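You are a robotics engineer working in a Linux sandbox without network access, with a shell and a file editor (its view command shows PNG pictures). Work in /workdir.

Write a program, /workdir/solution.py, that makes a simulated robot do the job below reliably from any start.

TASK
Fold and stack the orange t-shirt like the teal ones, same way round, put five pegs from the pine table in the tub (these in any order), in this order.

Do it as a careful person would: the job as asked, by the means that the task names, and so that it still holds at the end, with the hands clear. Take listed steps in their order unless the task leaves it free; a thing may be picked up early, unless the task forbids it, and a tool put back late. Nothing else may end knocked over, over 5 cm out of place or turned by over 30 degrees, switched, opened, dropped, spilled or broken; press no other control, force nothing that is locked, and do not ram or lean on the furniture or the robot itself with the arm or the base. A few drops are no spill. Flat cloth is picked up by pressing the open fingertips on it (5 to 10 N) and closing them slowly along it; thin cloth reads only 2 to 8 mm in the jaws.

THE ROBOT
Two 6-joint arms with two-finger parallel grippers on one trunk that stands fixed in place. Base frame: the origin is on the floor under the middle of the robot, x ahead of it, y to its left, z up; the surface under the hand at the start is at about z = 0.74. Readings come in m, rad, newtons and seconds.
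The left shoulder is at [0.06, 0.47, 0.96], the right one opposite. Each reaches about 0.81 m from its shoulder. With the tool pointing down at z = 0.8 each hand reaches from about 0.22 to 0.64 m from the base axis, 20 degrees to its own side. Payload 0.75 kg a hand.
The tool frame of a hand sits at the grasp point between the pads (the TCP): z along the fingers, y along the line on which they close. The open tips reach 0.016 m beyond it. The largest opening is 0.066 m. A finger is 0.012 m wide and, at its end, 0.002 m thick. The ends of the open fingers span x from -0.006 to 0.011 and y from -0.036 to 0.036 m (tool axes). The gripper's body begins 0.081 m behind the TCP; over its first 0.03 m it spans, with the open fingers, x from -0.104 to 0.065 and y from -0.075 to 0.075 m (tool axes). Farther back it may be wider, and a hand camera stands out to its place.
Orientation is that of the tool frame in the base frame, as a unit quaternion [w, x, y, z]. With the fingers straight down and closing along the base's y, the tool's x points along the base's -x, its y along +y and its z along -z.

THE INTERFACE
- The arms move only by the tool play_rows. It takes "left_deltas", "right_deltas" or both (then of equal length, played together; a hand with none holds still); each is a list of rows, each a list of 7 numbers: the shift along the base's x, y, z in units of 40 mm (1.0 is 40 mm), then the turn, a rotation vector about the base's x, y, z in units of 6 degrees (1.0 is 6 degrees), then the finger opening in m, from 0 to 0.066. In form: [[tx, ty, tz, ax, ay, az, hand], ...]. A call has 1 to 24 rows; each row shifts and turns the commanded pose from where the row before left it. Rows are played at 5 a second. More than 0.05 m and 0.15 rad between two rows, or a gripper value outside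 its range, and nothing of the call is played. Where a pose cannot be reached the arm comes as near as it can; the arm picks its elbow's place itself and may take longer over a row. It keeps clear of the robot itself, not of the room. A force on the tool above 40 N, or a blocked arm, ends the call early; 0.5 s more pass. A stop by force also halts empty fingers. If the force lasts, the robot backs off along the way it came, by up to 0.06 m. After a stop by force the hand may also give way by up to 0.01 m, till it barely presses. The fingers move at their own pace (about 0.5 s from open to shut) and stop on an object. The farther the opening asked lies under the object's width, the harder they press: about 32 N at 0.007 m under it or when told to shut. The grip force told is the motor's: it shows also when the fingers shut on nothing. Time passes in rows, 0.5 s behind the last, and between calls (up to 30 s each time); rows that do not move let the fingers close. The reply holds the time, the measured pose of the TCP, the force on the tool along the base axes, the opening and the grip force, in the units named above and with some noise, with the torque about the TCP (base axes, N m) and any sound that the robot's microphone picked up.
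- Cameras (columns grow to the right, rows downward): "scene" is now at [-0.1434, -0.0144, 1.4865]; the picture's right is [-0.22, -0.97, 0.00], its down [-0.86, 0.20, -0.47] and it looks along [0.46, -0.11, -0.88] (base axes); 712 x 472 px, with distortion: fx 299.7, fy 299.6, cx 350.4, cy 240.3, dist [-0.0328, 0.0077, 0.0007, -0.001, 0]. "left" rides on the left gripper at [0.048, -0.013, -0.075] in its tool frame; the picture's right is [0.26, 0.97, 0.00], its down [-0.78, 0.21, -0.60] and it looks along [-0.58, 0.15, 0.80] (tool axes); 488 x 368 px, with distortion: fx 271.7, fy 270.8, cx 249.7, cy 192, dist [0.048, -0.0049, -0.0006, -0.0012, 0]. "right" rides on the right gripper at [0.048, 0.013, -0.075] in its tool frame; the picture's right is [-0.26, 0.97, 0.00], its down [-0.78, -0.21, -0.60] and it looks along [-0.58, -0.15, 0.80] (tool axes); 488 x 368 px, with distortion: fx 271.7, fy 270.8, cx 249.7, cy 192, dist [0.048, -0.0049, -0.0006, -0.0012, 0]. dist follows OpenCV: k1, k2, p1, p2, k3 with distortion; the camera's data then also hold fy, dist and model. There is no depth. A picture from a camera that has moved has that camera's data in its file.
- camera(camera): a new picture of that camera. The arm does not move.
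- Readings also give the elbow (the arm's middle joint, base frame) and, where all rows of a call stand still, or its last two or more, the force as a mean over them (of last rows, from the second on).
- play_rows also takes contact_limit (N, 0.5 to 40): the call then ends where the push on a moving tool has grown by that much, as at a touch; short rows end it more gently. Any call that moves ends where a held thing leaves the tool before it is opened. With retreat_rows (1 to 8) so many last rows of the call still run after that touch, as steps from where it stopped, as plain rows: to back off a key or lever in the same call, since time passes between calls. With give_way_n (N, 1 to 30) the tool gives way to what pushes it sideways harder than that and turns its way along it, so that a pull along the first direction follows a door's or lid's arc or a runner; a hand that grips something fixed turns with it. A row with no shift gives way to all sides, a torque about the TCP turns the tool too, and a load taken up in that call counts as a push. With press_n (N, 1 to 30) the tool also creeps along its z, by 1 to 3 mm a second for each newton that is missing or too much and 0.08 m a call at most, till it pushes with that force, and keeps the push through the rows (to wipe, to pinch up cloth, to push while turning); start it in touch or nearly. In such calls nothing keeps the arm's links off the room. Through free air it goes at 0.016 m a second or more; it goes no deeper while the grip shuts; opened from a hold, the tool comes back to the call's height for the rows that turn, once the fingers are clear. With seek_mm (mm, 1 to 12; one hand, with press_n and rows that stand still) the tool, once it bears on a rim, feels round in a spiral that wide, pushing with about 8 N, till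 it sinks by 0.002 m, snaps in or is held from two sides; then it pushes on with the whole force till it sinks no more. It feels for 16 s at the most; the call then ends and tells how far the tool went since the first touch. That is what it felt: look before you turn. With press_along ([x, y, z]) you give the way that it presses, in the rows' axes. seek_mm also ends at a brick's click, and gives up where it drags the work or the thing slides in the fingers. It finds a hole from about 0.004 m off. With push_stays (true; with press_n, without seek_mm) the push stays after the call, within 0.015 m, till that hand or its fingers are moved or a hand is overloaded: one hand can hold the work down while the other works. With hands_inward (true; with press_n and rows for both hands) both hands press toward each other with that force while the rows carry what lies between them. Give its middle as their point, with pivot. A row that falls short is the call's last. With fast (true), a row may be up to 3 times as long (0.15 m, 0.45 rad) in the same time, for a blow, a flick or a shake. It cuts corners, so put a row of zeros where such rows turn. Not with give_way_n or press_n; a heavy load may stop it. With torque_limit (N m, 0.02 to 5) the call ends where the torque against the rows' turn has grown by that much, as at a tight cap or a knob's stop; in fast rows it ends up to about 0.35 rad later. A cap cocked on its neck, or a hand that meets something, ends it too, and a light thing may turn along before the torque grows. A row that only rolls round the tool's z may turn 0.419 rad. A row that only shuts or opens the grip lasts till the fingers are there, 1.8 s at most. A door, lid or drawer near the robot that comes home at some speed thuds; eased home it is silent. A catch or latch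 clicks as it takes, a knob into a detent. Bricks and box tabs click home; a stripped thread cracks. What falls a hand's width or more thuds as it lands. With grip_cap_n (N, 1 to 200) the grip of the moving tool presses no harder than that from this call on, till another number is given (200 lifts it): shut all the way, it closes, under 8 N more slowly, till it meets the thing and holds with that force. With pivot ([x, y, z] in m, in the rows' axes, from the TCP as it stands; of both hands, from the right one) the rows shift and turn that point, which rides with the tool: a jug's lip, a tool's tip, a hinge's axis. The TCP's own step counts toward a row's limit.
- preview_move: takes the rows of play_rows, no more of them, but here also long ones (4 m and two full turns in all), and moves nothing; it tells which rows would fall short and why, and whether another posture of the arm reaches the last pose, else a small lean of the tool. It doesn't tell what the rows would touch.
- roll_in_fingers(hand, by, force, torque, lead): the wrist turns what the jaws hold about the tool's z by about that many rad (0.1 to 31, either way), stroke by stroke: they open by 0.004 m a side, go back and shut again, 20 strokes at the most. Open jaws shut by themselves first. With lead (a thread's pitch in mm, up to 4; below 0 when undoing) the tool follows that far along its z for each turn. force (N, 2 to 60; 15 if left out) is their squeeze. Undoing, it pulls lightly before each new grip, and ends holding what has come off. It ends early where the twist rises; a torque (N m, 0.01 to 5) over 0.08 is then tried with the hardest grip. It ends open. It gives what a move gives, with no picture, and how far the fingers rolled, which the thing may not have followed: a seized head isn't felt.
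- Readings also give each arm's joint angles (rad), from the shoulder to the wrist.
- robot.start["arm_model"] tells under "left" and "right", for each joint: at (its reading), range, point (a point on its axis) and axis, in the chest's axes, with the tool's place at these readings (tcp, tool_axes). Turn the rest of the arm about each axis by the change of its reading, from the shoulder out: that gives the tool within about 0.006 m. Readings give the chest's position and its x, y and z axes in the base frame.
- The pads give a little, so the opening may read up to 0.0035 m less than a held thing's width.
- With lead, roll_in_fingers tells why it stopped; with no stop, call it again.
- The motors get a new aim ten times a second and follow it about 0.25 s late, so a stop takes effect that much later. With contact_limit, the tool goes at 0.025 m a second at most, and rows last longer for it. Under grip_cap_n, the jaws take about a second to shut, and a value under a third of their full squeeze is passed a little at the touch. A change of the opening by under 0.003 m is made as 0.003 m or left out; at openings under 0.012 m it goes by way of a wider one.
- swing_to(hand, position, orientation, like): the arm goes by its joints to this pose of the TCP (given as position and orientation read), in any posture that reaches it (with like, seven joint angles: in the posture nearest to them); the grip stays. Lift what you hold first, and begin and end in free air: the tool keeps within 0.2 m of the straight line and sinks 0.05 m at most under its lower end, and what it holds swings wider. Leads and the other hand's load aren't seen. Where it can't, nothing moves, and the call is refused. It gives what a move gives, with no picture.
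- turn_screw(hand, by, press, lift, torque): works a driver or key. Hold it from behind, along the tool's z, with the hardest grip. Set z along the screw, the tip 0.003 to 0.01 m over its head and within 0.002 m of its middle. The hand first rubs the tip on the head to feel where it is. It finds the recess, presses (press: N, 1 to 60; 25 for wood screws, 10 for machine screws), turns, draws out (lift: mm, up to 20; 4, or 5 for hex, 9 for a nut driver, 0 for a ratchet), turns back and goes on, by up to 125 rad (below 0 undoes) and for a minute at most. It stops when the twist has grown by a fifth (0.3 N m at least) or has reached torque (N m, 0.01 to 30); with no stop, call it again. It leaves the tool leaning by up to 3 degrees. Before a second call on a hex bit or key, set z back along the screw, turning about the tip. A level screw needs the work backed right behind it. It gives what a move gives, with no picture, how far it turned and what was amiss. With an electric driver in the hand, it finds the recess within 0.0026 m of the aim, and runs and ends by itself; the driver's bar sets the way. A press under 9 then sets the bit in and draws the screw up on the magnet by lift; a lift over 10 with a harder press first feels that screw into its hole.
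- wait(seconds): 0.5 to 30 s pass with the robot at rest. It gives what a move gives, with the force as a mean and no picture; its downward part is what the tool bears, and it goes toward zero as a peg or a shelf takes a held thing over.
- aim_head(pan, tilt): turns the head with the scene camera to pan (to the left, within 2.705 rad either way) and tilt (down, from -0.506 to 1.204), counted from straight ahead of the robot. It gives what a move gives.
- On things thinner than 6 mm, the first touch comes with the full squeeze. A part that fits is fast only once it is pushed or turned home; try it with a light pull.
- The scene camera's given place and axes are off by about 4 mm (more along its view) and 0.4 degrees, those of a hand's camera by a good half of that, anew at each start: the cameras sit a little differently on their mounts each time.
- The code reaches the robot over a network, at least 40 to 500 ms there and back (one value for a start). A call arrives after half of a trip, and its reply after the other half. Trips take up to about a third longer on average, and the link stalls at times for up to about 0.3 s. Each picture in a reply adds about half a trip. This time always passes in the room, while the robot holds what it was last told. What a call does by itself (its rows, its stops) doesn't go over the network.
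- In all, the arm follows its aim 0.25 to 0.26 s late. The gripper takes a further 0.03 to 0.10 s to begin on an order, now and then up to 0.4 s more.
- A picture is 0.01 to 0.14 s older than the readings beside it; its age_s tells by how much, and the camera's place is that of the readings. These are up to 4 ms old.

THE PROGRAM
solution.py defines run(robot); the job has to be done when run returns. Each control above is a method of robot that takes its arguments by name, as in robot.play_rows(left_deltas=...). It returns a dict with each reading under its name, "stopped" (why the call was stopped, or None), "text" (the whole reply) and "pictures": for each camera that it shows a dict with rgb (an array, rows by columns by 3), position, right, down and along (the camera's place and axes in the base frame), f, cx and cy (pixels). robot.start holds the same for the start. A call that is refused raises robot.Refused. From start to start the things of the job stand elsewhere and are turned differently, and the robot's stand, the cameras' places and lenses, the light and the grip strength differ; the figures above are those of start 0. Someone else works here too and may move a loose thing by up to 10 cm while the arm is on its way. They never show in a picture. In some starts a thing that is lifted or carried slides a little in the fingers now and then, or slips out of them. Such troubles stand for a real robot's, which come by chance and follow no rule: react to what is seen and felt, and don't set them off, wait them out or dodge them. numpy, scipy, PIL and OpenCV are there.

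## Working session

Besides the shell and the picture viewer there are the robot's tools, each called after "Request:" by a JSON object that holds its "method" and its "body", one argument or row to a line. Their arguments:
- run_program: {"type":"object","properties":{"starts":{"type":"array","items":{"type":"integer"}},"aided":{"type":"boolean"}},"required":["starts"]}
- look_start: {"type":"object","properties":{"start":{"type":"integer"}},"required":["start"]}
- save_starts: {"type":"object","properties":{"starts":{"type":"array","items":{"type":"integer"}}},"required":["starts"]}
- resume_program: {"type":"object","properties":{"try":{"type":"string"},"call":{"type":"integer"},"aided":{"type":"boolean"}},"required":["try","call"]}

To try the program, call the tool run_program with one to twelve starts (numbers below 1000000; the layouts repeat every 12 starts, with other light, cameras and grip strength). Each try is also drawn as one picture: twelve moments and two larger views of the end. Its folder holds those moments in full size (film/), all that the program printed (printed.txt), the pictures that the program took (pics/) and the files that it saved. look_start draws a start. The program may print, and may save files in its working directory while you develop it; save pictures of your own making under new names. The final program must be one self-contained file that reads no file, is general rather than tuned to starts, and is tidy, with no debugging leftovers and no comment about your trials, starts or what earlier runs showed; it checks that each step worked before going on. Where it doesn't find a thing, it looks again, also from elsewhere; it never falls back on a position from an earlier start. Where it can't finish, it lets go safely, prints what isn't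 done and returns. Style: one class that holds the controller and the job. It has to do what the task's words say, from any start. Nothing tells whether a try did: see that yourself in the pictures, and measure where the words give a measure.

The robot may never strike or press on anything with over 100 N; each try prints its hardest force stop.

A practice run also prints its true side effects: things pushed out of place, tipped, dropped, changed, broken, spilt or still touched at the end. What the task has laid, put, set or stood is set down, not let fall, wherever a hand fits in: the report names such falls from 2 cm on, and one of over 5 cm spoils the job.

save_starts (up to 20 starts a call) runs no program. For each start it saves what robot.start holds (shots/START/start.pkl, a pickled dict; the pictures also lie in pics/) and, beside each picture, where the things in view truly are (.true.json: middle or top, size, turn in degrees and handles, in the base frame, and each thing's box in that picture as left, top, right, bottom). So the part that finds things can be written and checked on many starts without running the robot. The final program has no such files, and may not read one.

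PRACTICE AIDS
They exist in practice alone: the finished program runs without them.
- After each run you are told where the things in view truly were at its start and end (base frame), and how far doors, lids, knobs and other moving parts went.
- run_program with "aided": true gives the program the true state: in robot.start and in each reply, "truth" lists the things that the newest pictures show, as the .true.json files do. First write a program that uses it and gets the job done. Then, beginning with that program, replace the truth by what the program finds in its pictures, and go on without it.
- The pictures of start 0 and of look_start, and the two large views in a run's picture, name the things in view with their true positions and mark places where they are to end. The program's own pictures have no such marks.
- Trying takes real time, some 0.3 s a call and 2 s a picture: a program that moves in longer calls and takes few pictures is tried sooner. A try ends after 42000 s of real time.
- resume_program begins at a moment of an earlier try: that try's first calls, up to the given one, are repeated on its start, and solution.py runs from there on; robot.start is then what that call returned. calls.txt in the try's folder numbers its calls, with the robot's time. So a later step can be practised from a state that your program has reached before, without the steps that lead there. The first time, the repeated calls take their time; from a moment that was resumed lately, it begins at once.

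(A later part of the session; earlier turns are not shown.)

```bash
cd /workdir; cat > lib.py <<'EOF'
import numpy as np, cv2, pickle, json
def project(p, P):
    P=np.asarray(P,float); d=P-np.asarray(p['position'])
    x=d@np.asarray(p['right']); y=d@np.asarray(p['down']); z=d@np.asarray(p['along'])
    z=np.where(z>1e-3,z,np.nan)
    x=x/z;y=y/z
    k1,k2,p1,p2,k3=p['dist']; r=x*x+y*y
    s=1+k1*r+k2*r*r+k3*r**3
    u=x*s+2*p1*x*y+p2*(r+2*x*x); v=y*s+p1*(r+2*y*y)+2*p2*x*y
    return np.stack([p['f']*u+p['cx'],p['fy']*v+p['cy']],-1)
def ortho(p,z=0.742,x0=0.1,x1=0.9,y0=-0.8,y1=0.6,res=0.001):
    xs=np.arange(x1,x0,-res); ys=np.arange(y1,y0,-res)
    X,Y=np.meshgrid(xs,ys,indexing='ij')
    uv=np.nan_to_num(project(p,np.stack([X,Y,np.full_like(X,z)],-1)),nan=-10).astype(np.float32)
    return cv2.remap(p['rgb'],uv[...,0],uv[...,1],cv2.INTER_CUBIC)
def load(path):
    p=json.load(open(path.replace('.png','.json')))
    p['rgb']=cv2.imread(path)[...,::-1].copy()
    return p
def grid(im,x0=0.1,x1=0.9,y0=-0.8,y1=0.6,res=0.001,step=0.1):
    im=im.copy()
    for x in np.arange(np.ceil(x0/step)*step,x1,step):
        r=int(round((x1-x)/res)); cv2.line(im,(0,r),(12,r),(255,255,0),1); cv2.putText(im,f'{x:.2f}',(14,r+4),0,0.4,(255,255,0),1)
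        for y in np.arange(np.ceil(y0/step)*step,y1,step):
            c=int(round((y1-y)/res)); cv2.drawMarker(im,(c,r),(255,255,255),cv2.MARKER_CROSS,5,1)
    for y in np.arange(np.ceil(y0/step)*step,y1,step):
        c=int(round((y1-y)/res)); cv2.putText(im,f'{y:.2f}',(c-15,12),0,0.4,(255,255,0),1)
    return im
def save(n,im): cv2.imwrite(n,im[...,::-1])
EOF
python3 -c "
from lib import *
ims=[]
for i in (2,10):
    d=pickle.load(open(f'shots/{i}/start.pkl','rb'))
    ims.append(grid(ortho(d['pictures']['scene'])))
save('/tmp/a.png',np.vstack(ims))
"
```

```text
(no output)
```

View /tmp/a.png

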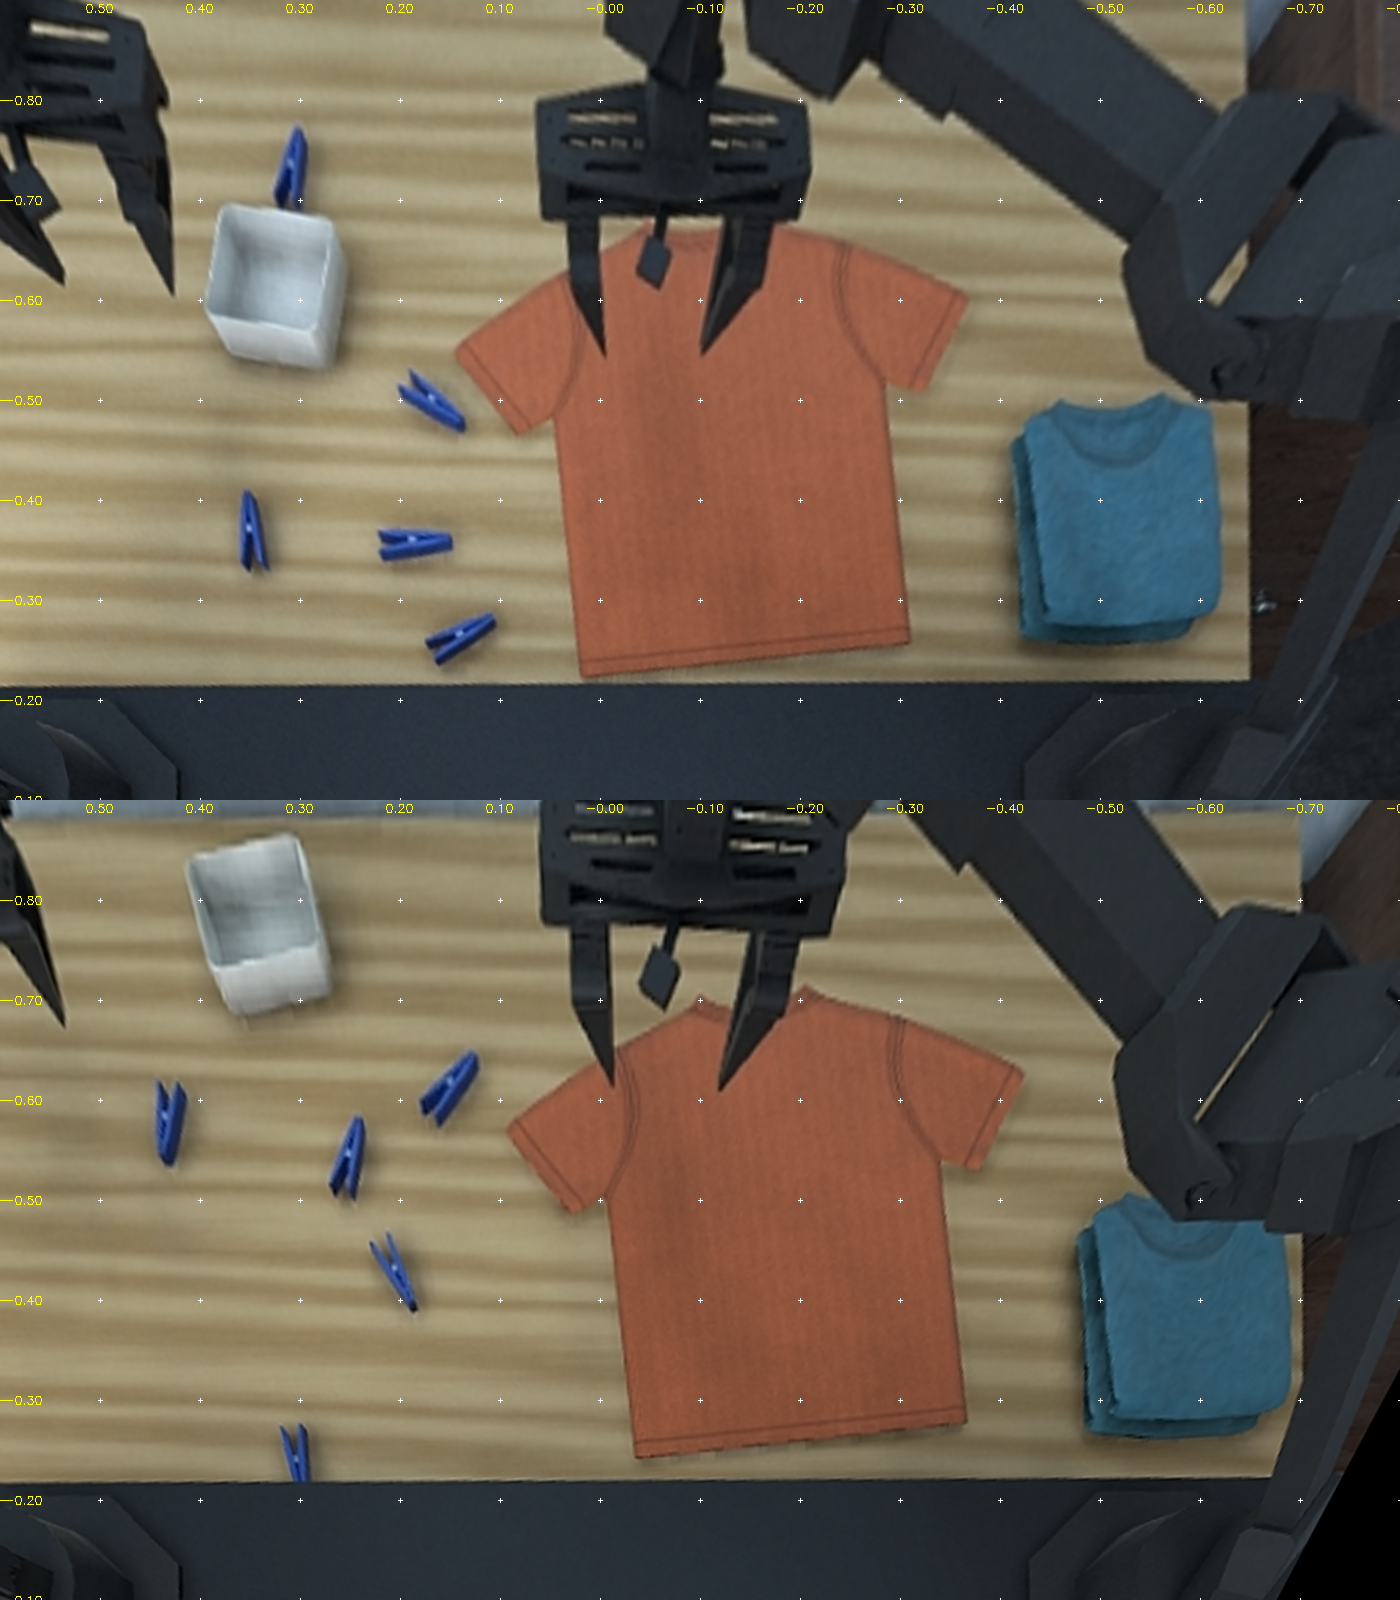

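View /workdir/runs/002_start2/pics/000_scene.png

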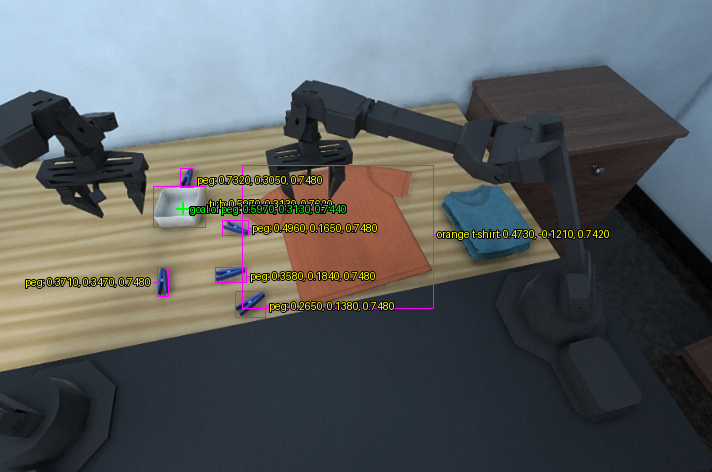

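```bash
cd /workdir; which gcc g++ cc clang; python3 -c "import numba" ; python3 -c "import matplotlib"; python3 -c "import skimage"; mkdir -p dev; cat > solution.py <<'EOF'
import numpy as np, time
from scipy.spatial.transform import Rotation as Rot
def show(r,h='right'):
    print(r['time_s'],r[h+'_position'],r[h+'_orientation'],r[h+'_contact_force'],r[h+'_opening'],r[h+'_gripper_force'],r['stopped'],list(r.get('pictures',{})))
def run(robot):
    print([a for a in dir(robot) if not a.startswith('_')])
    r=robot.start; show(r)
    Z=[0,0,0,0,0,0,0.066]
    for i in range(2):
        t=time.time();r=robot.play_rows(right_deltas=[Z]*2); show(r); print(time.time()-t)
    print(r['text']); print(r.keys())
    for i in range(3):
        r=robot.play_rows(right_deltas=[[0.5,-0.5,-0.5,0,0,0,0.066]]*3); show(r)
        r=robot.play_rows(right_deltas=[Z]*2); show(r)
    r=robot.preview_move(right_deltas=[[10,0,0,0,0,0,0.066]]); print(r)
    p=np.array(r['right_position']) if 'right_position' in r else None
    r=robot.play_rows(right_deltas=[[0,0,-0.5,0,0,0,0.04]]*10); show(r)
    r=robot.camera(camera='right'); print(r['text'])
    t=time.time()
    r=robot.play_rows(right_deltas=[[0,0,-0.15,0,0,0,0.04]]*12,contact_limit=5); show(r); print(r['text']); print(time.time()-t)
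    r=robot.play_rows(right_deltas=[[0,0,0,0,0,0,0.04]]*5,press_n=7); show(r); print(r['text'])
    r=robot.camera(camera='right')
    t=time.time()
    r=robot.play_rows(right_deltas=[[0,0,0,0,0,0,o] for o in np.linspace(0.036,0,10)]+[[0,0,0,0,0,0,0]]*3,press_n=7); show(r); print(r['text']);print(time.time()-t)
    r=robot.camera(camera='right')
    for i in range(4):
        t=time.time()
        r=robot.play_rows(right_deltas=[[0,0,0.4,0,0,0,0]]*5); show(r);print(time.time()-t)
        r=robot.camera(camera='scene'); print(r.get('truth'))
        r=robot.camera(camera='right')
        r=robot.camera(camera='left')
EOF
```

```text
which: no gcc in (/usr/local/sbin:/usr/local/bin:/usr/sbin:/usr/bin:/sbin:/bin)
which: no g++ in (/usr/local/sbin:/usr/local/bin:/usr/sbin:/usr/bin:/sbin:/bin)
which: no cc in (/usr/local/sbin:/usr/local/bin:/usr/sbin:/usr/bin:/sbin:/bin)
which: no clang in (/usr/local/sbin:/usr/local/bin:/usr/sbin:/usr/bin:/sbin:/bin)
Traceback (most recent call last):
  File "<string>", line 1, in <module>
    import numba
ModuleNotFoundError: No module named 'numba'
Traceback (most recent call last):
  File "<string>", line 1, in <module>
    import matplotlib
ModuleNotFoundError: No module named 'matplotlib'
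Traceback (most recent call last):
  File "<string>", line 1, in <module>
    import skimage
ModuleNotFoundError: No module named 'skimage'
```

Request:
{"method": "run_program", "body": {
  "starts": [0],
  "aided": true
}}

```text
start 0: the program ran to its end; ended at 31 s after 32 calls; force stops 1, the hardest at 46 N; side effects: orange tee is still touched; picture: runs/003_start0/film.png
truly, at the start (base frame, m): orange t-shirt middle [0.441, -0.265, 0.742], its own corners (two of the hem, then the upper outer ends) [[0.228, -0.454, 0.742], [0.193, -0.123, 0.742], [0.529, -0.001, 0.743], [0.582, -0.504, 0.743]], the middle of its top edge [0.643, -0.243, 0.742], 100% lying open; peg middle [0.304, 0.161, 0.748], turned 112.0 degrees; peg tub top [0.739, 0.26, 0.744], turned 75.0 degrees; peg middle [0.327, -0.06, 0.748], turned -169.0 degrees; peg middle [0.59, 0.117, 0.748], turned -60.0 degrees; peg middle [0.236, 0.002, 0.748], turned 89.0 degrees; peg middle [0.469, 0.12, 0.748], turned -23.0 degrees
truly, at the end (base frame, m): orange t-shirt middle [0.516, -0.311, 0.901], its own corners (two of the hem, then the upper outer ends) [[0.454, -0.382, 0.779], [0.457, -0.234, 0.742], [0.556, -0.269, 0.752], [0.525, -0.369, 0.872]], the middle of its top edge [0.57, -0.307, 0.927], 15% lying open; peg middle [0.304, 0.161, 0.748], turned 112.0 degrees; peg tub top [0.739, 0.26, 0.744], turned 75.0 degrees; peg middle [0.327, -0.06, 0.748], turned -169.0 degrees; peg middle [0.59, 0.117, 0.748], turned -60.0 degrees; peg middle [0.236, 0.002, 0.748], turned 89.0 degrees; peg middle [0.469, 0.12, 0.748], turned -23.0 degrees
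.742], [0.352, -0.186, 0.742]], 'top_z': 0.962, 'own_corners': [[0.453, -0.44, 0.742], [0.352, -0.186, 0.742], [0.599, -0.173, 0.741], [0.514, -0.35, 0.775]], 'lies_open': 0.35, 'neck': [0.576, -0.303, 0.835]}, {'name': 'peg', 'centre': [0.304, 0.161, 0.748], 'size': [0.072, 0.022, 0.016], 'yaw': 112.0, 'tilt': 0, 'foot_top_z': [0.74, 0.756]}, {'name': 'peg tub', 'top': [0.739, 0.26, 0.744], 'size': [0.104, 0.104], 'yaw': 75.0}, {'name': 'peg', 'centre': [0.327, -0.06, 0.748], 'size': [0.072, 0.022, 0.016], 'yaw': -169.0, 'tilt': 0, 'foot_top_z': [0.74, 0.756]}, {'name': 'peg', 'centre': [0.59, 0.117, 0.748], 'size': [0.072, 0.022, 0.016], 'yaw': -60.0, 'tilt': 0, 'foot_top_z': [0.74, 0.756]}, {'name': 'peg', 'centre': [0.236, 0.002, 0.748], 'size': [0.072, 0.022, 0.016], 'yaw': 89.0, 'tilt': 0, 'foot_top_z': [0.74, 0.756]}, {'name': 'peg', 'centre': [0.469, 0.12, 0.748], 'size': [0.072, 0.022, 0.016], 'yaw': -23.0, 'tilt': 0, 'foot_top_z': [0.74, 0.756]}, {'name': 'folded teal t-shirt', 'centre': [0.356, -0.616, 0.771], 'size': [0.189, 0.229, 0.021], 'yaw': -90.0, 'tilt': 0, 'foot_top_z': [0.761, 0.782]}, {'name': 'folded teal t-shirt', 'centre': [0.355, -0.613, 0.75], 'size': [0.189, 0.229, 0.021], 'yaw': -93.0, 'tilt': 0, 'foot_top_z': [0.738, 0.762]}]
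30.3 [0.5251, -0.314, 1.0615] [0.027, 0.0, 1.0, 0.013] [-14.0, -5.4, -9.5] 0.0036 10.2 None []
13.009225606918335
[{'name': 'orange t-shirt', 'centre': [0.514, -0.312, 0.901], 'corners': [[0.469, -0.391, 0.812], [0.609, -0.318, 0.951], [0.527, -0.235, 0.78], [0.408, -0.289, 0.767]], 'top_z': 1.055, 'own_corners': [[0.457, -0.389, 0.78], [0.454, -0.231, 0.742], [0.553, -0.271, 0.752], [0.521, -0.369, 0.872]], 'lies_open': 0.16, 'neck': [0.568, -0.309, 0.926]}, {'name': 'peg', 'centre': [0.304, 0.161, 0.748], 'size': [0.072, 0.022, 0.016], 'yaw': 112.0, 'tilt': 0, 'foot_top_z': [0.74, 0.756]}, {'name': 'peg tub', 'top': [0.739, 0.26, 0.744], 'size': [0.104, 0.104], 'yaw': 75.0}, {'name': 'peg', 'centre': [0.327, -0.06, 0.748], 'size': [0.072, 0.022, 0.016], 'yaw': -169.0, 'tilt': 0, 'foot_top_z': [0.74, 0.756]}, {'name': 'peg', 'centre': [0.59, 0.117, 0.748], 'size': [0.072, 0.022, 0.016], 'yaw': -60.0, 'tilt': 0, 'foot_top_z': [0.74, 0.756]}, {'name': 'peg', 'centre': [0.236, 0.002, 0.748], 'size': [0.072, 0.022, 0.016], 'yaw': 89.0, 'tilt': 0, 'foot_top_z': [0.74, 0.756]}, {'name': 'peg', 'centre': [0.469, 0.12, 0.748], 'size': [0.072, 0.022, 0.016], 'yaw': -23.0, 'tilt': 0, 'foot_top_z': [0.74, 0.756]}]
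```

```bash
cd /workdir; ls runs/003_start0 runs/003_start0/*/; cut -c1-420 runs/003_start0/printed.txt | grep -v "^left_"; cut -c1-200 runs/003_start0/calls.txt | head -8
```

```text
runs/003_start0:
calls.txt
film
film.png
pics
printed.txt
solution.py

runs/003_start0/film/:
00_0s.png
01_5s.png
02_5s.png
03_11s.png
04_22s.png
05_24s.png
06_24s.png
07_26s.png
08_28s.png
09_30s.png
10_30s.png
11_31s.png

runs/003_start0/pics/:
000_left.json
000_left.png
000_right.json
000_right.png
000_scene.json
000_scene.png
013_right.json
013_right.png
016_right.json
016_right.png
019_right.json
019_right.png
021_scene.json
021_scene.png
022_right.json
022_right.png
023_left.json
023_left.png
025_scene.json
025_scene.png
026_right.json
026_right.png
027_left.json
027_left.png
029_scene.json
029_scene.png
030_right.json
030_right.png
031_left.json
031_left.png
033_scene.json
033_scene.png
034_right.json
034_right.png
035_left.json
035_left.png
['Refused', 'start']
0.0 [0.3257, -0.1389, 1.0597] [-0.003, 0.0, 1.0, -0.004] [-0.1, 0.6, 0.5] 0.0659 0.0 None ['scene', 'right', 'left']
1.0 [0.3258, -0.1388, 1.0597] [-0.003, 0.0, 1.0, -0.004] [-3.2, -4.6, -2.7] 0.0659 0.1 None []
1.198641300201416
2.0 [0.3258, -0.1388, 1.0597] [-0.003, 0.0, 1.0, -0.004] [-3.3, -4.4, -3.3] 0.0659 0.1 None []
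1.2477080821990967
time_s: 2.0
right_position: [0.3258, -0.1388, 1.0597]
right_orientation: [-0.003, 0.0, 1.0, -0.004]
right_contact_force: [-3.3, -4.4, -3.3]
right_mean force: [-3.43, -4.17, -3.16]
right_torque: [0.14, -0.11, 0.02]
right_opening: 0.0659
right_gripper_force: 0.1
right_joint angles: [0.894, 0.236, 0.0, 1.264, 0.0, 1.655, 0.894]
right_elbow: [0.14, -0.3701, 1.2381]
right joints allow a turn about the tool's z of: [2.094, -3.84]
chest position: [0.0, -0.0001, 0.96]
chest axes: [[1.0, 0.0, 0.0], [0.0, 1.0, 0.0], [0.0, 0.0, 1.0]]
head pan, tilt: [-0.223, 1.077]
dict_keys(['stopped', 'text', 'time_s', 'left_position', 'left_orientation', 'left_contact_force', 'left_mean force', 'left_torque', 'left_opening', 'left_gripper_force', 'left_joint angles', 'left_elbow', 'right_position', 'right_orientation', 'right_contact_force', 'right_mean force', 'right_torque', 'right_opening', 'right_gripper_force', 'right_joint angles', 'right_elbow', "right joints allow a turn about the to
3.2 [0.3858, -0.1978, 1.0032] [-0.003, 0.0, 1.0, -0.003] [4.3, 5.3, 5.8] 0.0659 0.1 None []
4.2 [0.3867, -0.1984, 1.0028] [-0.003, 0.0, 1.0, -0.003] [4.0, 4.8, 6.1] 0.0659 0.0 None []
5.4 [0.4444, -0.2605, 0.9485] [0.0, 0.0, 1.0, 0.001] [1.8, 0.4, 6.2] 0.0659 0.0 None []
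6.4 [0.445, -0.2612, 0.9475] [0.0, 0.0, 1.0, 0.001] [2.1, 0.7, 6.0] 0.0659 0.0 None []
7.6 [0.5006, -0.3212, 0.8835] [-0.007, 0.0, 1.0, -0.001] [-15.8, -5.1, 0.8] 0.0659 0.1 None []
8.6 [0.5017, -0.3216, 0.8832] [-0.006, 0.0, 1.0, -0.001] [-16.2, -4.8, 1.1] 0.0659 0.2 None []
{'stopped': None, 'text': 'right hand would fall short: row 1 (row 1: the arm is stretched; short by 0.27 m and 0.0 rad; no clear posture reaches the last pose from here)', 'right hand would fall short': 'row 1 (row 1: the arm is stretched; short by 0.27 m and 0.0 rad; no clear posture reaches the last pose from here)', 'truth': [{'name': 'orange t-shirt', 'centre': [0.441, -0.265, 0.742], 'corners': [[0.228, -0.454,
11.2 [0.5185, -0.3161, 0.759] [0.029, 0.0, 0.999, 0.013] [4.3, 1.7, 2.0] 0.0399 0.0 stopped in row 10 (right hand): the force on the tool passed its limit at 46 N (the readings are from after the stop); the commanded pose is now the measured one []
taken
12.6 [0.519, -0.3158, 0.7589] [0.031, 0.001, 0.999, 0.014] [-0.9, -0.5, 1.3] 0.0399 0.2 stopped in row 3 (right hand): the force on the tool changed by as much as was asked; the commanded pose now lies on the row's line, as far along as the tool got []
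time_s: 12.6
right_position: [0.519, -0.3158, 0.7589]
right_orientation: [0.031, 0.001, 0.999, 0.014]
right_contact_force: [-0.9, -0.5, 1.3]
right_torque: [0.02, -0.1, -0.03]
right_opening: 0.0399
right_gripper_force: 0.2
right_joint angles: [0.321, 0.707, 0.0, 1.555, 0.009, 0.813, 0.316]
right_elbow: [0.2882, -0.3939, 1.1499]
right joints allow a turn about the tool's z of: [2.618, -3.316]
chest position: [-0.0001, 0.0, 0.96]
chest axes: [[1.0, 0.0, 0.0001], [0.0, 1.0, -0.0001], [-0.0001, 0.0001, 1.0]]
head pan, tilt: [-0.223, 1.077]
stops so far: 1, the hardest at 46 N
stopped in row 3 (right hand): the force on the tool changed by as much as was asked; the commanded pose now lies on the row's line, as far along as the tool got
19.12263298034668
14.2 [0.522, -0.3147, 0.7588] [0.037, 0.001, 0.999, 0.016] [-14.8, -5.1, 13.3] 0.0401 0.4 None []
time_s: 14.2
right_position: [0.522, -0.3147, 0.7588]
right_orientation: [0.037, 0.001, 0.999, 0.016]
right_contact_force: [-14.8, -5.1, 13.3]
right_mean force: [-8.76, -3.23, 8.7]
right_torque: [-0.28, 0.55, -0.05]
right_opening: 0.0401
right_gripper_force: 0.4
right_joint angles: [0.321, 0.709, 0.0, 1.553, 0.009, 0.801, 0.318]
right_elbow: [0.2879, -0.394, 1.1491]
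right joints allow a turn about the tool's z of: [2.618, -3.316]
chest position: [-0.0002, 0.0, 0.96]
chest axes: [[1.0, 0.0, 0.0002], [0.0, 1.0, -0.0001], [-0.0002, 0.0001, 1.0]]
head pan, tilt: [-0.223, 1.077]
stops so far: 1, the hardest at 46 N
22.5 [0.5241, -0.3145, 0.7589] [0.041, 0.001, 0.999, 0.017] [-8.2, -2.6, 12.9] 0.0036 10.5 None []
time_s: 22.5
right_position: [0.5241, -0.3145, 0.7589]
right_orientation: [0.041, 0.001, 0.999, 0.017]
right_contact_force: [-8.2, -2.6, 12.9]
right_mean force: [-8.59, -3.28, 12.13]
right_torque: [-0.08, 0.21, 0.05]
right_opening: 0.0036
right_gripper_force: 10.5
right_joint angles: [0.321, 0.709, 0.0, 1.552, 0.007, 0.792, 0.318]
right_elbow: [0.2879, -0.394, 1.1491]
right joints allow a turn about the tool's z of: [2.618, -3.316]
chest position: [-0.0002, 0.0, 0.96]
chest axes: [[1.0, 0.0, 0.0002], [0.0, 1.0, -0.0001], [-0.0002, 0.0001, 1.0]]
head pan, tilt: [-0.223, 1.077]
stops so far: 1, the hardest at 46 N
99.85614705085754
24.2 [0.5155, -0.3175, 0.8098] [0.015, 0.001, 1.0, 0.008] [-0.2, -0.9, -9.1] 0.0036 10.3 None []
20.77824592590332
[{'name': 'orange t-shirt', 'centre': [0.457, -0.272, 0.75], 'corners': [[0.266, -0.464, 0.742], [0.595, -0.432, 0.742], [0.551, -0.023, 0.743], [0.221, -0.135, 0.742]], 'top_z': 0.804, 'own_corners': [[0.266, -0.464, 0.742], [0.221, -0.135, 0.742], [0.561, -0.03, 0.742], [0.571, -0.477, 0.742]], 'lies_open': 0.91, 'neck': [0.642, -0.285, 0.742]}, {'name': 'peg', 'centre': [0.304, 0.161, 0.748], 'size': [0.072, 0.022
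26.2 [0.518, -0.3162, 0.8891] [0.014, 0.001, 1.0, 0.008] [-1.4, -0.4, -9.7] 0.0036 10.1 None []
15.348047256469727
[{'name': 'orange t-shirt', 'centre': [0.471, -0.279, 0.775], 'corners': [[0.34, -0.465, 0.742], [0.628, -0.303, 0.742], [0.581, -0.072, 0.742], [0.266, -0.158, 0.742]], 'top_z': 0.883, 'own_corners': [[0.34, -0.465, 0.742], [0.266, -0.158, 0.742], [0.588, -0.082, 0.742], [0.536, -0.418, 0.741]], 'lies_open': 0.63, 'neck': [0.598, -0.294, 0.768]}, {'name': 'peg', 'centre': [0.304, 0.161, 0.748], 'size': [0.072, 0.022
28.3 [0.5235, -0.3142, 0.9683] [0.014, 0.001, 1.0, 0.009] [1.2, 0.8, -8.3] 0.0036 10.4 None []
13.524924516677856
[{'name': 'orange t-shirt', 'centre': [0.496, -0.297, 0.821], 'corners': [[0.453, -0.44, 0.742], [0.606, -0.337, 0.801], [0.595, -0.161, 0.742], [0.352, -0.186, 0.742]], 'top_z': 0.962, 'own_corners': [[0.453, -0.44, 0.742], [0.352, -0.186, 0.742], [0.599, -0.173, 0.741], [0.514, -0.35, 0.775]], 'lies_open': 0.35, 'neck': [0.576, -0.303, 0.835]}, {'name': 'peg', 'centre': [0.304, 0.161, 0.748], 'size': [0.072, 0.022,
30.3 [0.5251, -0.314, 1.0615] [0.027, 0.0, 1.0, 0.013] [-14.0, -5.4, -9.5] 0.0036 10.2 None []
13.009225606918335
[{'name': 'orange t-shirt', 'centre': [0.514, -0.312, 0.901], 'corners': [[0.469, -0.391, 0.812], [0.609, -0.318, 0.951], [0.527, -0.235, 0.78], [0.408, -0.289, 0.767]], 'top_z': 1.055, 'own_corners': [[0.457, -0.389, 0.78], [0.454, -0.231, 0.742], [0.553, -0.271, 0.752], [0.521, -0.369, 0.872]], 'lies_open': 0.16, 'neck': [0.568, -0.309, 0.926]}, {'name': 'peg', 'centre': [0.304, 0.161, 0.748], 'size': [0.072, 0.022
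1 1.0 s play_rows
2 2.0 s play_rows
3 3.2 s play_rows
4 4.2 s play_rows
5 5.4 s play_rows
6 6.4 s play_rows
7 7.6 s play_rows
8 8.6 s play_rows
```

View /workdir/runs/003_start0/film.png

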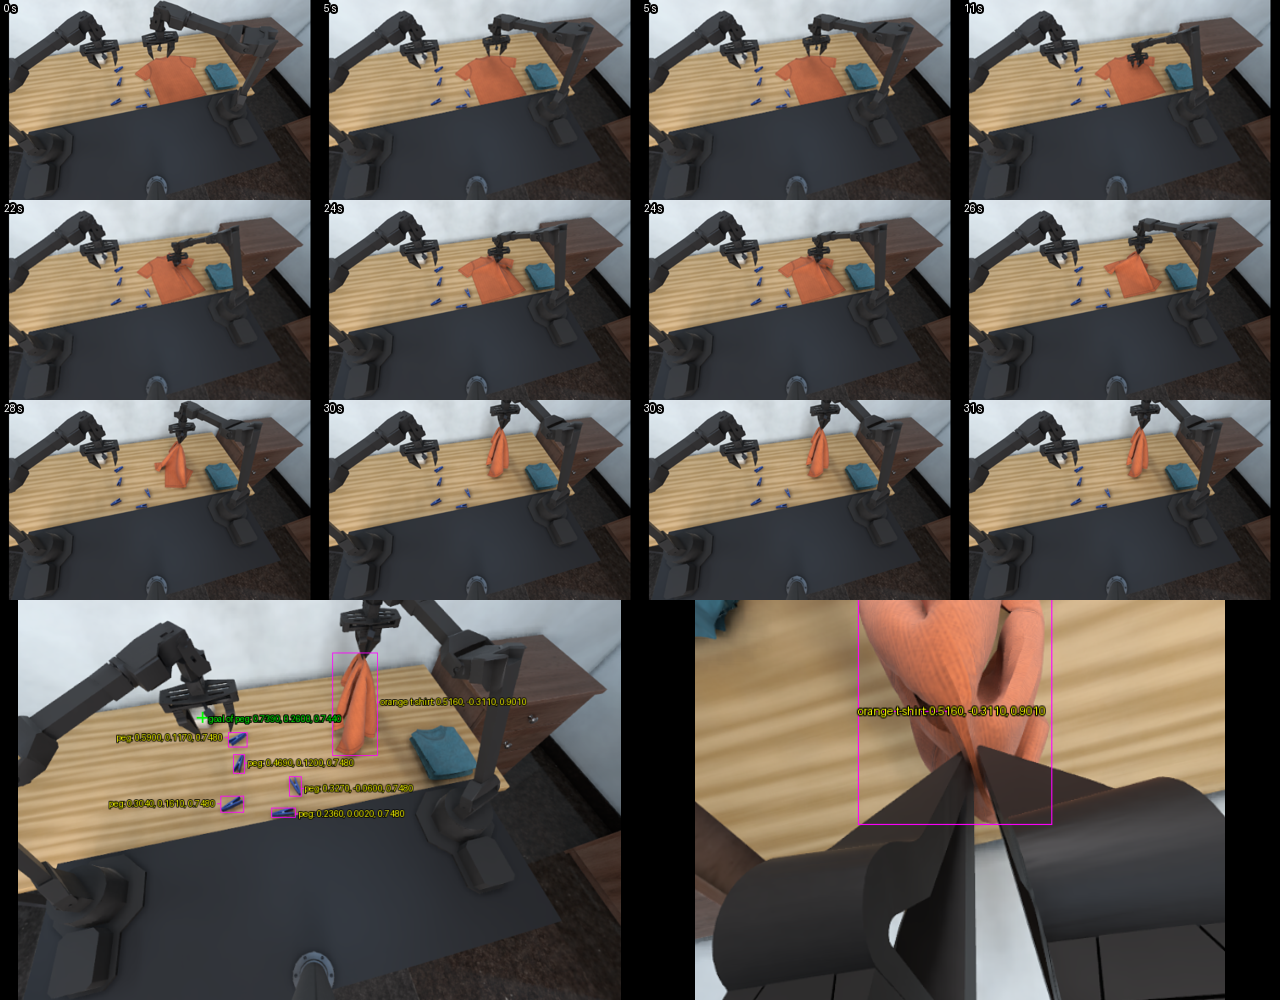

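```bash
cd /workdir; python3 -c "
import cv2,numpy as np
d='runs/003_start0/pics/'
a=[cv2.imread(d+f'{n}_right.png') for n in ('013','016','019','022','026','030')]
s=[cv2.resize(cv2.imread(d+f'{n}_scene.png')[70:254,270:514],(488,368),interpolation=cv2.INTER_CUBIC) for n in ('021','025','029')]
cv2.imwrite('/tmp/a.png',np.vstack([np.hstack(a[:3]),np.hstack(a[3:]),np.hstack(s)]))
"; uptime; lscpu | grep -E "Model name|Flags" | cut -c1-1500
```

```text
 00:33:53 up  2:26,  0 users,  load average: 0.00, 0.02, 0.00bash: lscpu: command not found
```

View /tmp/a.png

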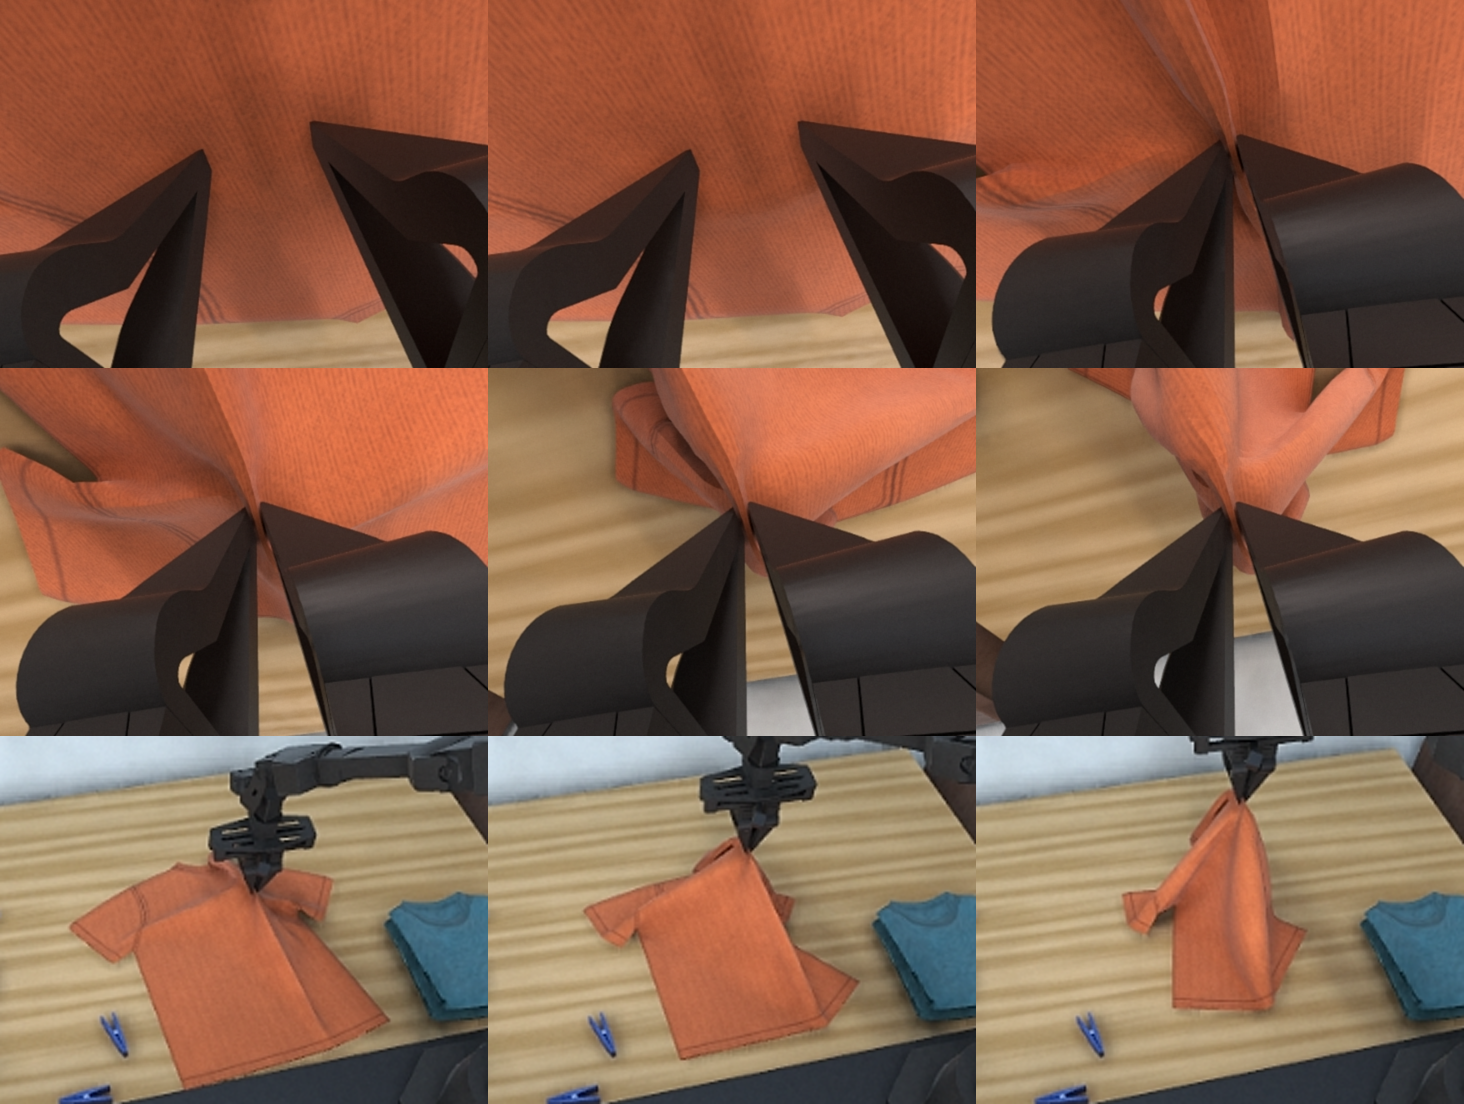

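View /tmp/a.png

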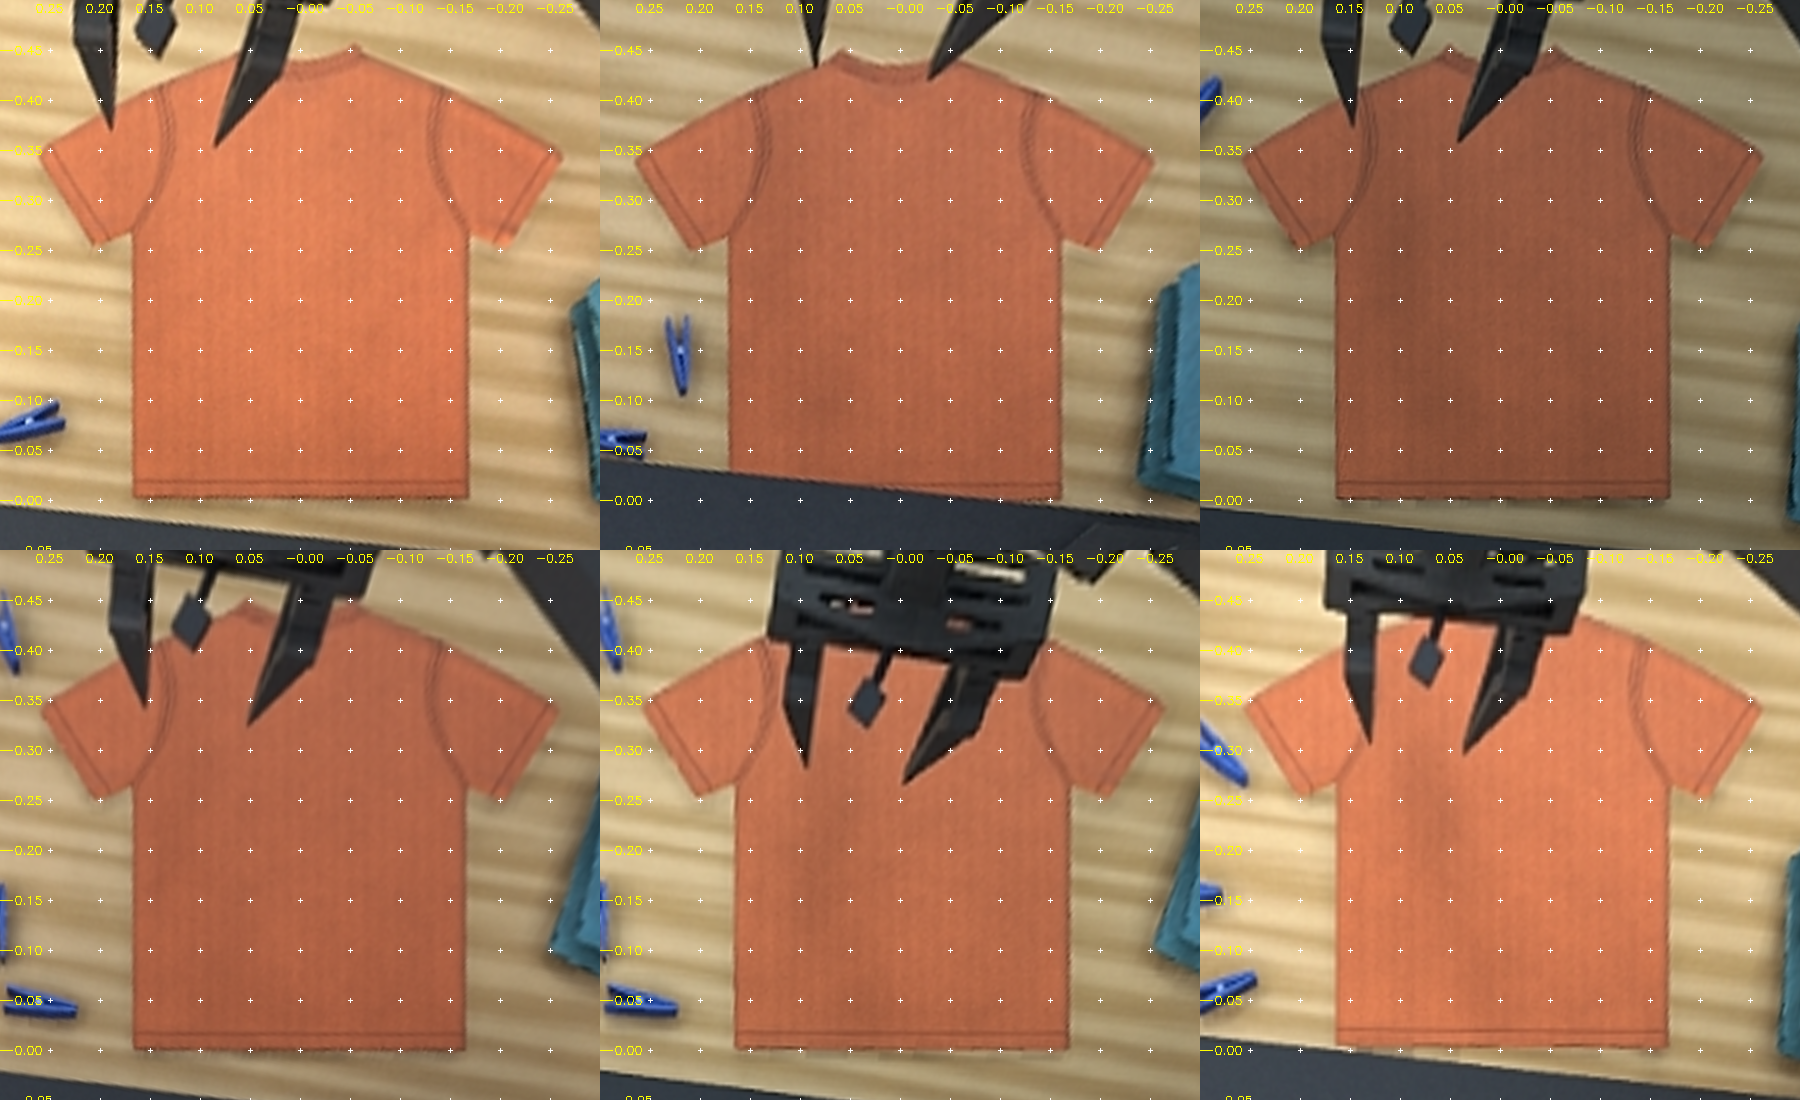

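```bash
cd /workdir; cat > dev/base.py <<'EOF'
import numpy as np, time, cv2
from scipy.spatial.transform import Rotation as Rot, Slerp
DOWN=Rot.from_matrix(np.diag([-1.,1,-1]))
TABLE=0.74
TIP=0.016
D=np.radians
def orient(yaw,lean=(0,0)):
    return Rot.from_rotvec([lean[1],-lean[0],0])*Rot.from_euler('z',yaw)*DOWN
def unit(a): return np.array([np.cos(a),np.sin(a)])
def ang(v): return float(np.arctan2(v[1],v[0]))
def xyz(p,h): return np.array([p[0],p[1],TABLE+h])
class Ctl:
    def __init__(s,robot):
        s.robot=robot; s.r=robot.start; s.cmd={}; s.grip={}; s.t0=time.time(); s.truth=robot.start.get('truth')
        for h in ('left','right'):
            s.cmd[h]=s.pose(h); s.grip[h]=0.066 if s.r[h+'_opening']>0.06 else (0 if s.r[h+'_gripper_force']>3 else s.r[h+'_opening'])
    def pose(s,h):
        q=s.r[h+'_orientation']; return np.array(s.r[h+'_position']),Rot.from_quat([q[1],q[2],q[3],q[0]])
    def tip(s,h):
        p,R=s.pose(h); return p+R.apply([0,0,TIP])
    def ctip(s,h):
        p,R=s.cmd[h]; return p+R.apply([0,0,TIP])
    def log(s,h,tag=''):
        p,R=s.pose(h); c,Q=s.cmd[h]
        print(f"{tag:8s} t={s.r['time_s']:.1f} rt={time.time()-s.t0:.0f} {h[0]} tip={np.round(s.tip(h),4).tolist()} err={np.round((s.tip(h)-s.ctip(h))*1e3).tolist()} rot={np.round(np.degrees((R*Q.inv()).as_rotvec()),1).tolist()} F={s.r[h+'_contact_force']} o={s.r[h+'_opening']} g={s.r[h+'_gripper_force']} q={s.r[h+'_joint angles']} {s.r['stopped'] or ''}")
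    def rows(s,h,way):
        p,R=s.cmd[h]; out=[]
        for t,Q,o in way:
            q=t-Q.apply([0,0,TIP])
            out.append([*((q-p)/0.04),*((Q*R.inv()).as_rotvec()/D(6)),float(o)]); p,R=q,Q
        return [[float(x) for x in r] for r in out],(p,R)
    def play(s,ways,tag='',**kw):
        n=max(len(w) for w in ways.values())
        ways={h:w+[w[-1]]*(n-len(w)) for h,w in ways.items()}
        for i in range(0,n,24):
            a={}
            for h,w in ways.items():
                a[h+'_deltas'],s.cmd[h]=s.rows(h,w[i:i+24]); s.grip[h]=w[i:i+24][-1][2]
            s.r=s.robot.play_rows(**a,**kw)
            for h in ways: s.log(h,tag)
            if s.r['stopped']:
                for h in ways: s.cmd[h]=s.pose(h)
                return False
        return True
    def line(s,h,pts,step=0.04,turn=0.13,start=None):
        t0,R0,o0=start or (s.ctip(h),s.cmd[h][1],s.grip[h]); out=[]
        for t,R,o in pts:
            R=R0 if R is None else R; o=o0 if o is None else o; t=t0 if t is None else np.asarray(t,float)
            rv=(R*R0.inv()).as_rotvec()
            n=max(1,int(np.ceil(max(np.linalg.norm(t-t0)/step,np.linalg.norm(rv)/turn)-1e-6)))
            for k in range(1,n+1): out.append((t0+(t-t0)*k/n,Rot.from_rotvec(rv*k/n)*R0,o))
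            t0,R0,o0=t,R,o
        return out
    def go(s,h,*pts,step=0.04,tag='go',**kw):
        return s.play({h:s.line(h,pts,step)},tag,**kw)
    def look(s,*cams):
        for c in cams:
            r=s.robot.camera(camera=c); s.truth=r.get('truth') or s.truth
        return r
    def shirt(s,tag=''):
        for t in s.truth or []:
            if t['name'].startswith('orange'):
                if hasattr(s,'o'): print('   SHIRT',tag,'own',[s.uv(c) for c in t['own_corners']],'neck',s.uv(t['neck']),'top',t['top_z'],'open',t['lies_open'],'centre',s.uv(t['centre']))
                return t
    def frame(s,c=None):
        c=np.array(c if c is not None else s.shirt()['own_corners'])[:,:2]
        s.o=(c[0]+c[1])/2; v=c[1]-c[0]; s.v=v/np.linalg.norm(v); s.u=np.array([s.v[1],-s.v[0]]); s.a=ang(s.u)
    def xy(s,u,v): return s.o+u*s.u+v*s.v
    def uv(s,p):
        d=np.array(p[:2])-s.o; return [round(float(d@s.u),3),round(float(d@s.v),3),round(p[2]-TABLE,3)]
    def pinch(s,h,p,R,w,hover=0.07,press=7,close=(0.5,0),h0=0.0):
        s.go(h,(xyz(p,hover+h0),R,w),(xyz(p,0.025+h0),R,w),tag='above')
        e=xyz(p,0)-s.tip(h); e[2]=0
        s.go(h,(xyz(p,0.0)+e*0.8,R,w),step=0.012,tag='down')
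        c=s.ctip(h)
        s.play({h:[(c,R,w)]*4},'press',press_n=press,press_along=[0,0,-1])
        s.play({h:[(c,R,w*k) for k in close]+[(c,R,0)]},'close',press_n=press,press_along=[0,0,-1])
        s.go(h,(c+[0,0,0.03],R,0),step=0.015,tag='unload')
        p_,R_=s.cmd[h]; dz=s.tip(h)[2]+0.005-s.ctip(h)[2]
        s.cmd[h]=(p_+[0,0,dz],R_)
    def arc(s,h,p0,p1,yaw0,yaw1,lean0,lean1,height,end,n=12):
        h0=s.ctip(h)[2]-TABLE; way=[]
        p0=s.ctip(h)[:2]
        for k in range(1,n+1):
            f=k/n; g=(1-np.cos(np.pi*f))/2*0.5+f*0.5
            way.append((xyz(p0+(p1-p0)*g,h0+(end-h0)*f+(height-(h0+end)/2)*np.sin(np.pi*f)),orient(yaw0+(yaw1-yaw0)*f,np.array(lean0)+(np.array(lean1)-np.array(lean0))*f),0))
        return s.line(h,way,step=0.045,turn=0.145)
EOF
cat > dev/e1.py <<'EOF'
def fold(s,h,uv,nrm,line,w=0.036,inset=0.010,lean=D(35),hf=0.6,lean0=(0,0),across=False,close=(0.5,0)):
    uv=np.array(uv); nrm=np.array(nrm)/np.linalg.norm(nrm)
    a=uv+nrm*inset; sg=np.sign(uv[1])
    b=np.array([a[0],2*line-a[1]])
    y0=-np.arctan(nrm[0]/nrm[1])
    y1=-y0
    if across: y0+=np.pi/2; y1+=np.pi/2
    s.pinch(h,s.xy(*a),orient(s.a+y0,lean0),w,close=close)
    s.look(h)
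    L1=s.v*sg*lean
    way=s.arc(h,s.xy(*a),s.xy(*b),s.a+y0,s.a+y1,lean0,L1,max(0.045,hf*abs(a[1]-line)),0.018)
    s.play({h:way},'arc')
    s.look('scene','left'); s.shirt('held')
    c=s.ctip(h); R=s.cmd[h][1]
    s.play({h:[(c,R,0.025)]},'open')
    s.go(h,(c+np.r_[-s.v*sg*0.035,0.03],None,None),(c+np.r_[-s.v*sg*0.04,0.12],orient(s.a),None),tag='away')
    s.look('scene','left'); s.shirt('after')
def run(robot):
    s=Ctl(robot); s.frame()
    k={0.3257:0,0.2703:1,0.2788:2,0.3734:3}[robot.start['right_position'][0]]
    s.play({'left':s.line('left',[(xyz((0.40,0.02),0.10),orient(-np.pi/2,(0,-D(20))),0.066)])},'obs')
    cuff=((0.30,-0.23),(0.055,0.094),-0.095); hem=((0.035,-0.1665),(0,1),-0.095); mid=((0.22,-0.1665),(0,1),-0.095)
    if k==0:
        fold(s,'right',*cuff); fold(s,'right',*hem,lean0=(-D(15),0))
    if k==1:
        fold(s,'right',*mid)
    if k==2:
        fold(s,'right',*hem,lean0=(-D(15),0),close=(0,)); fold(s,'right',*cuff,close=(0,))
    if k==3:
        fold(s,'right',(0.26,-0.205),(0,1),-0.095,lean=0)
    s.go('right',(xyz((0.25,-0.62),0.22),None,None)); s.look('scene','left'); s.shirt('end')
    for i in range(2):
        s.r=robot.wait(seconds=1); s.log('right','wait')
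EOF
cat dev/base.py dev/e1.py > solution.py
```

```text
(no output)
```

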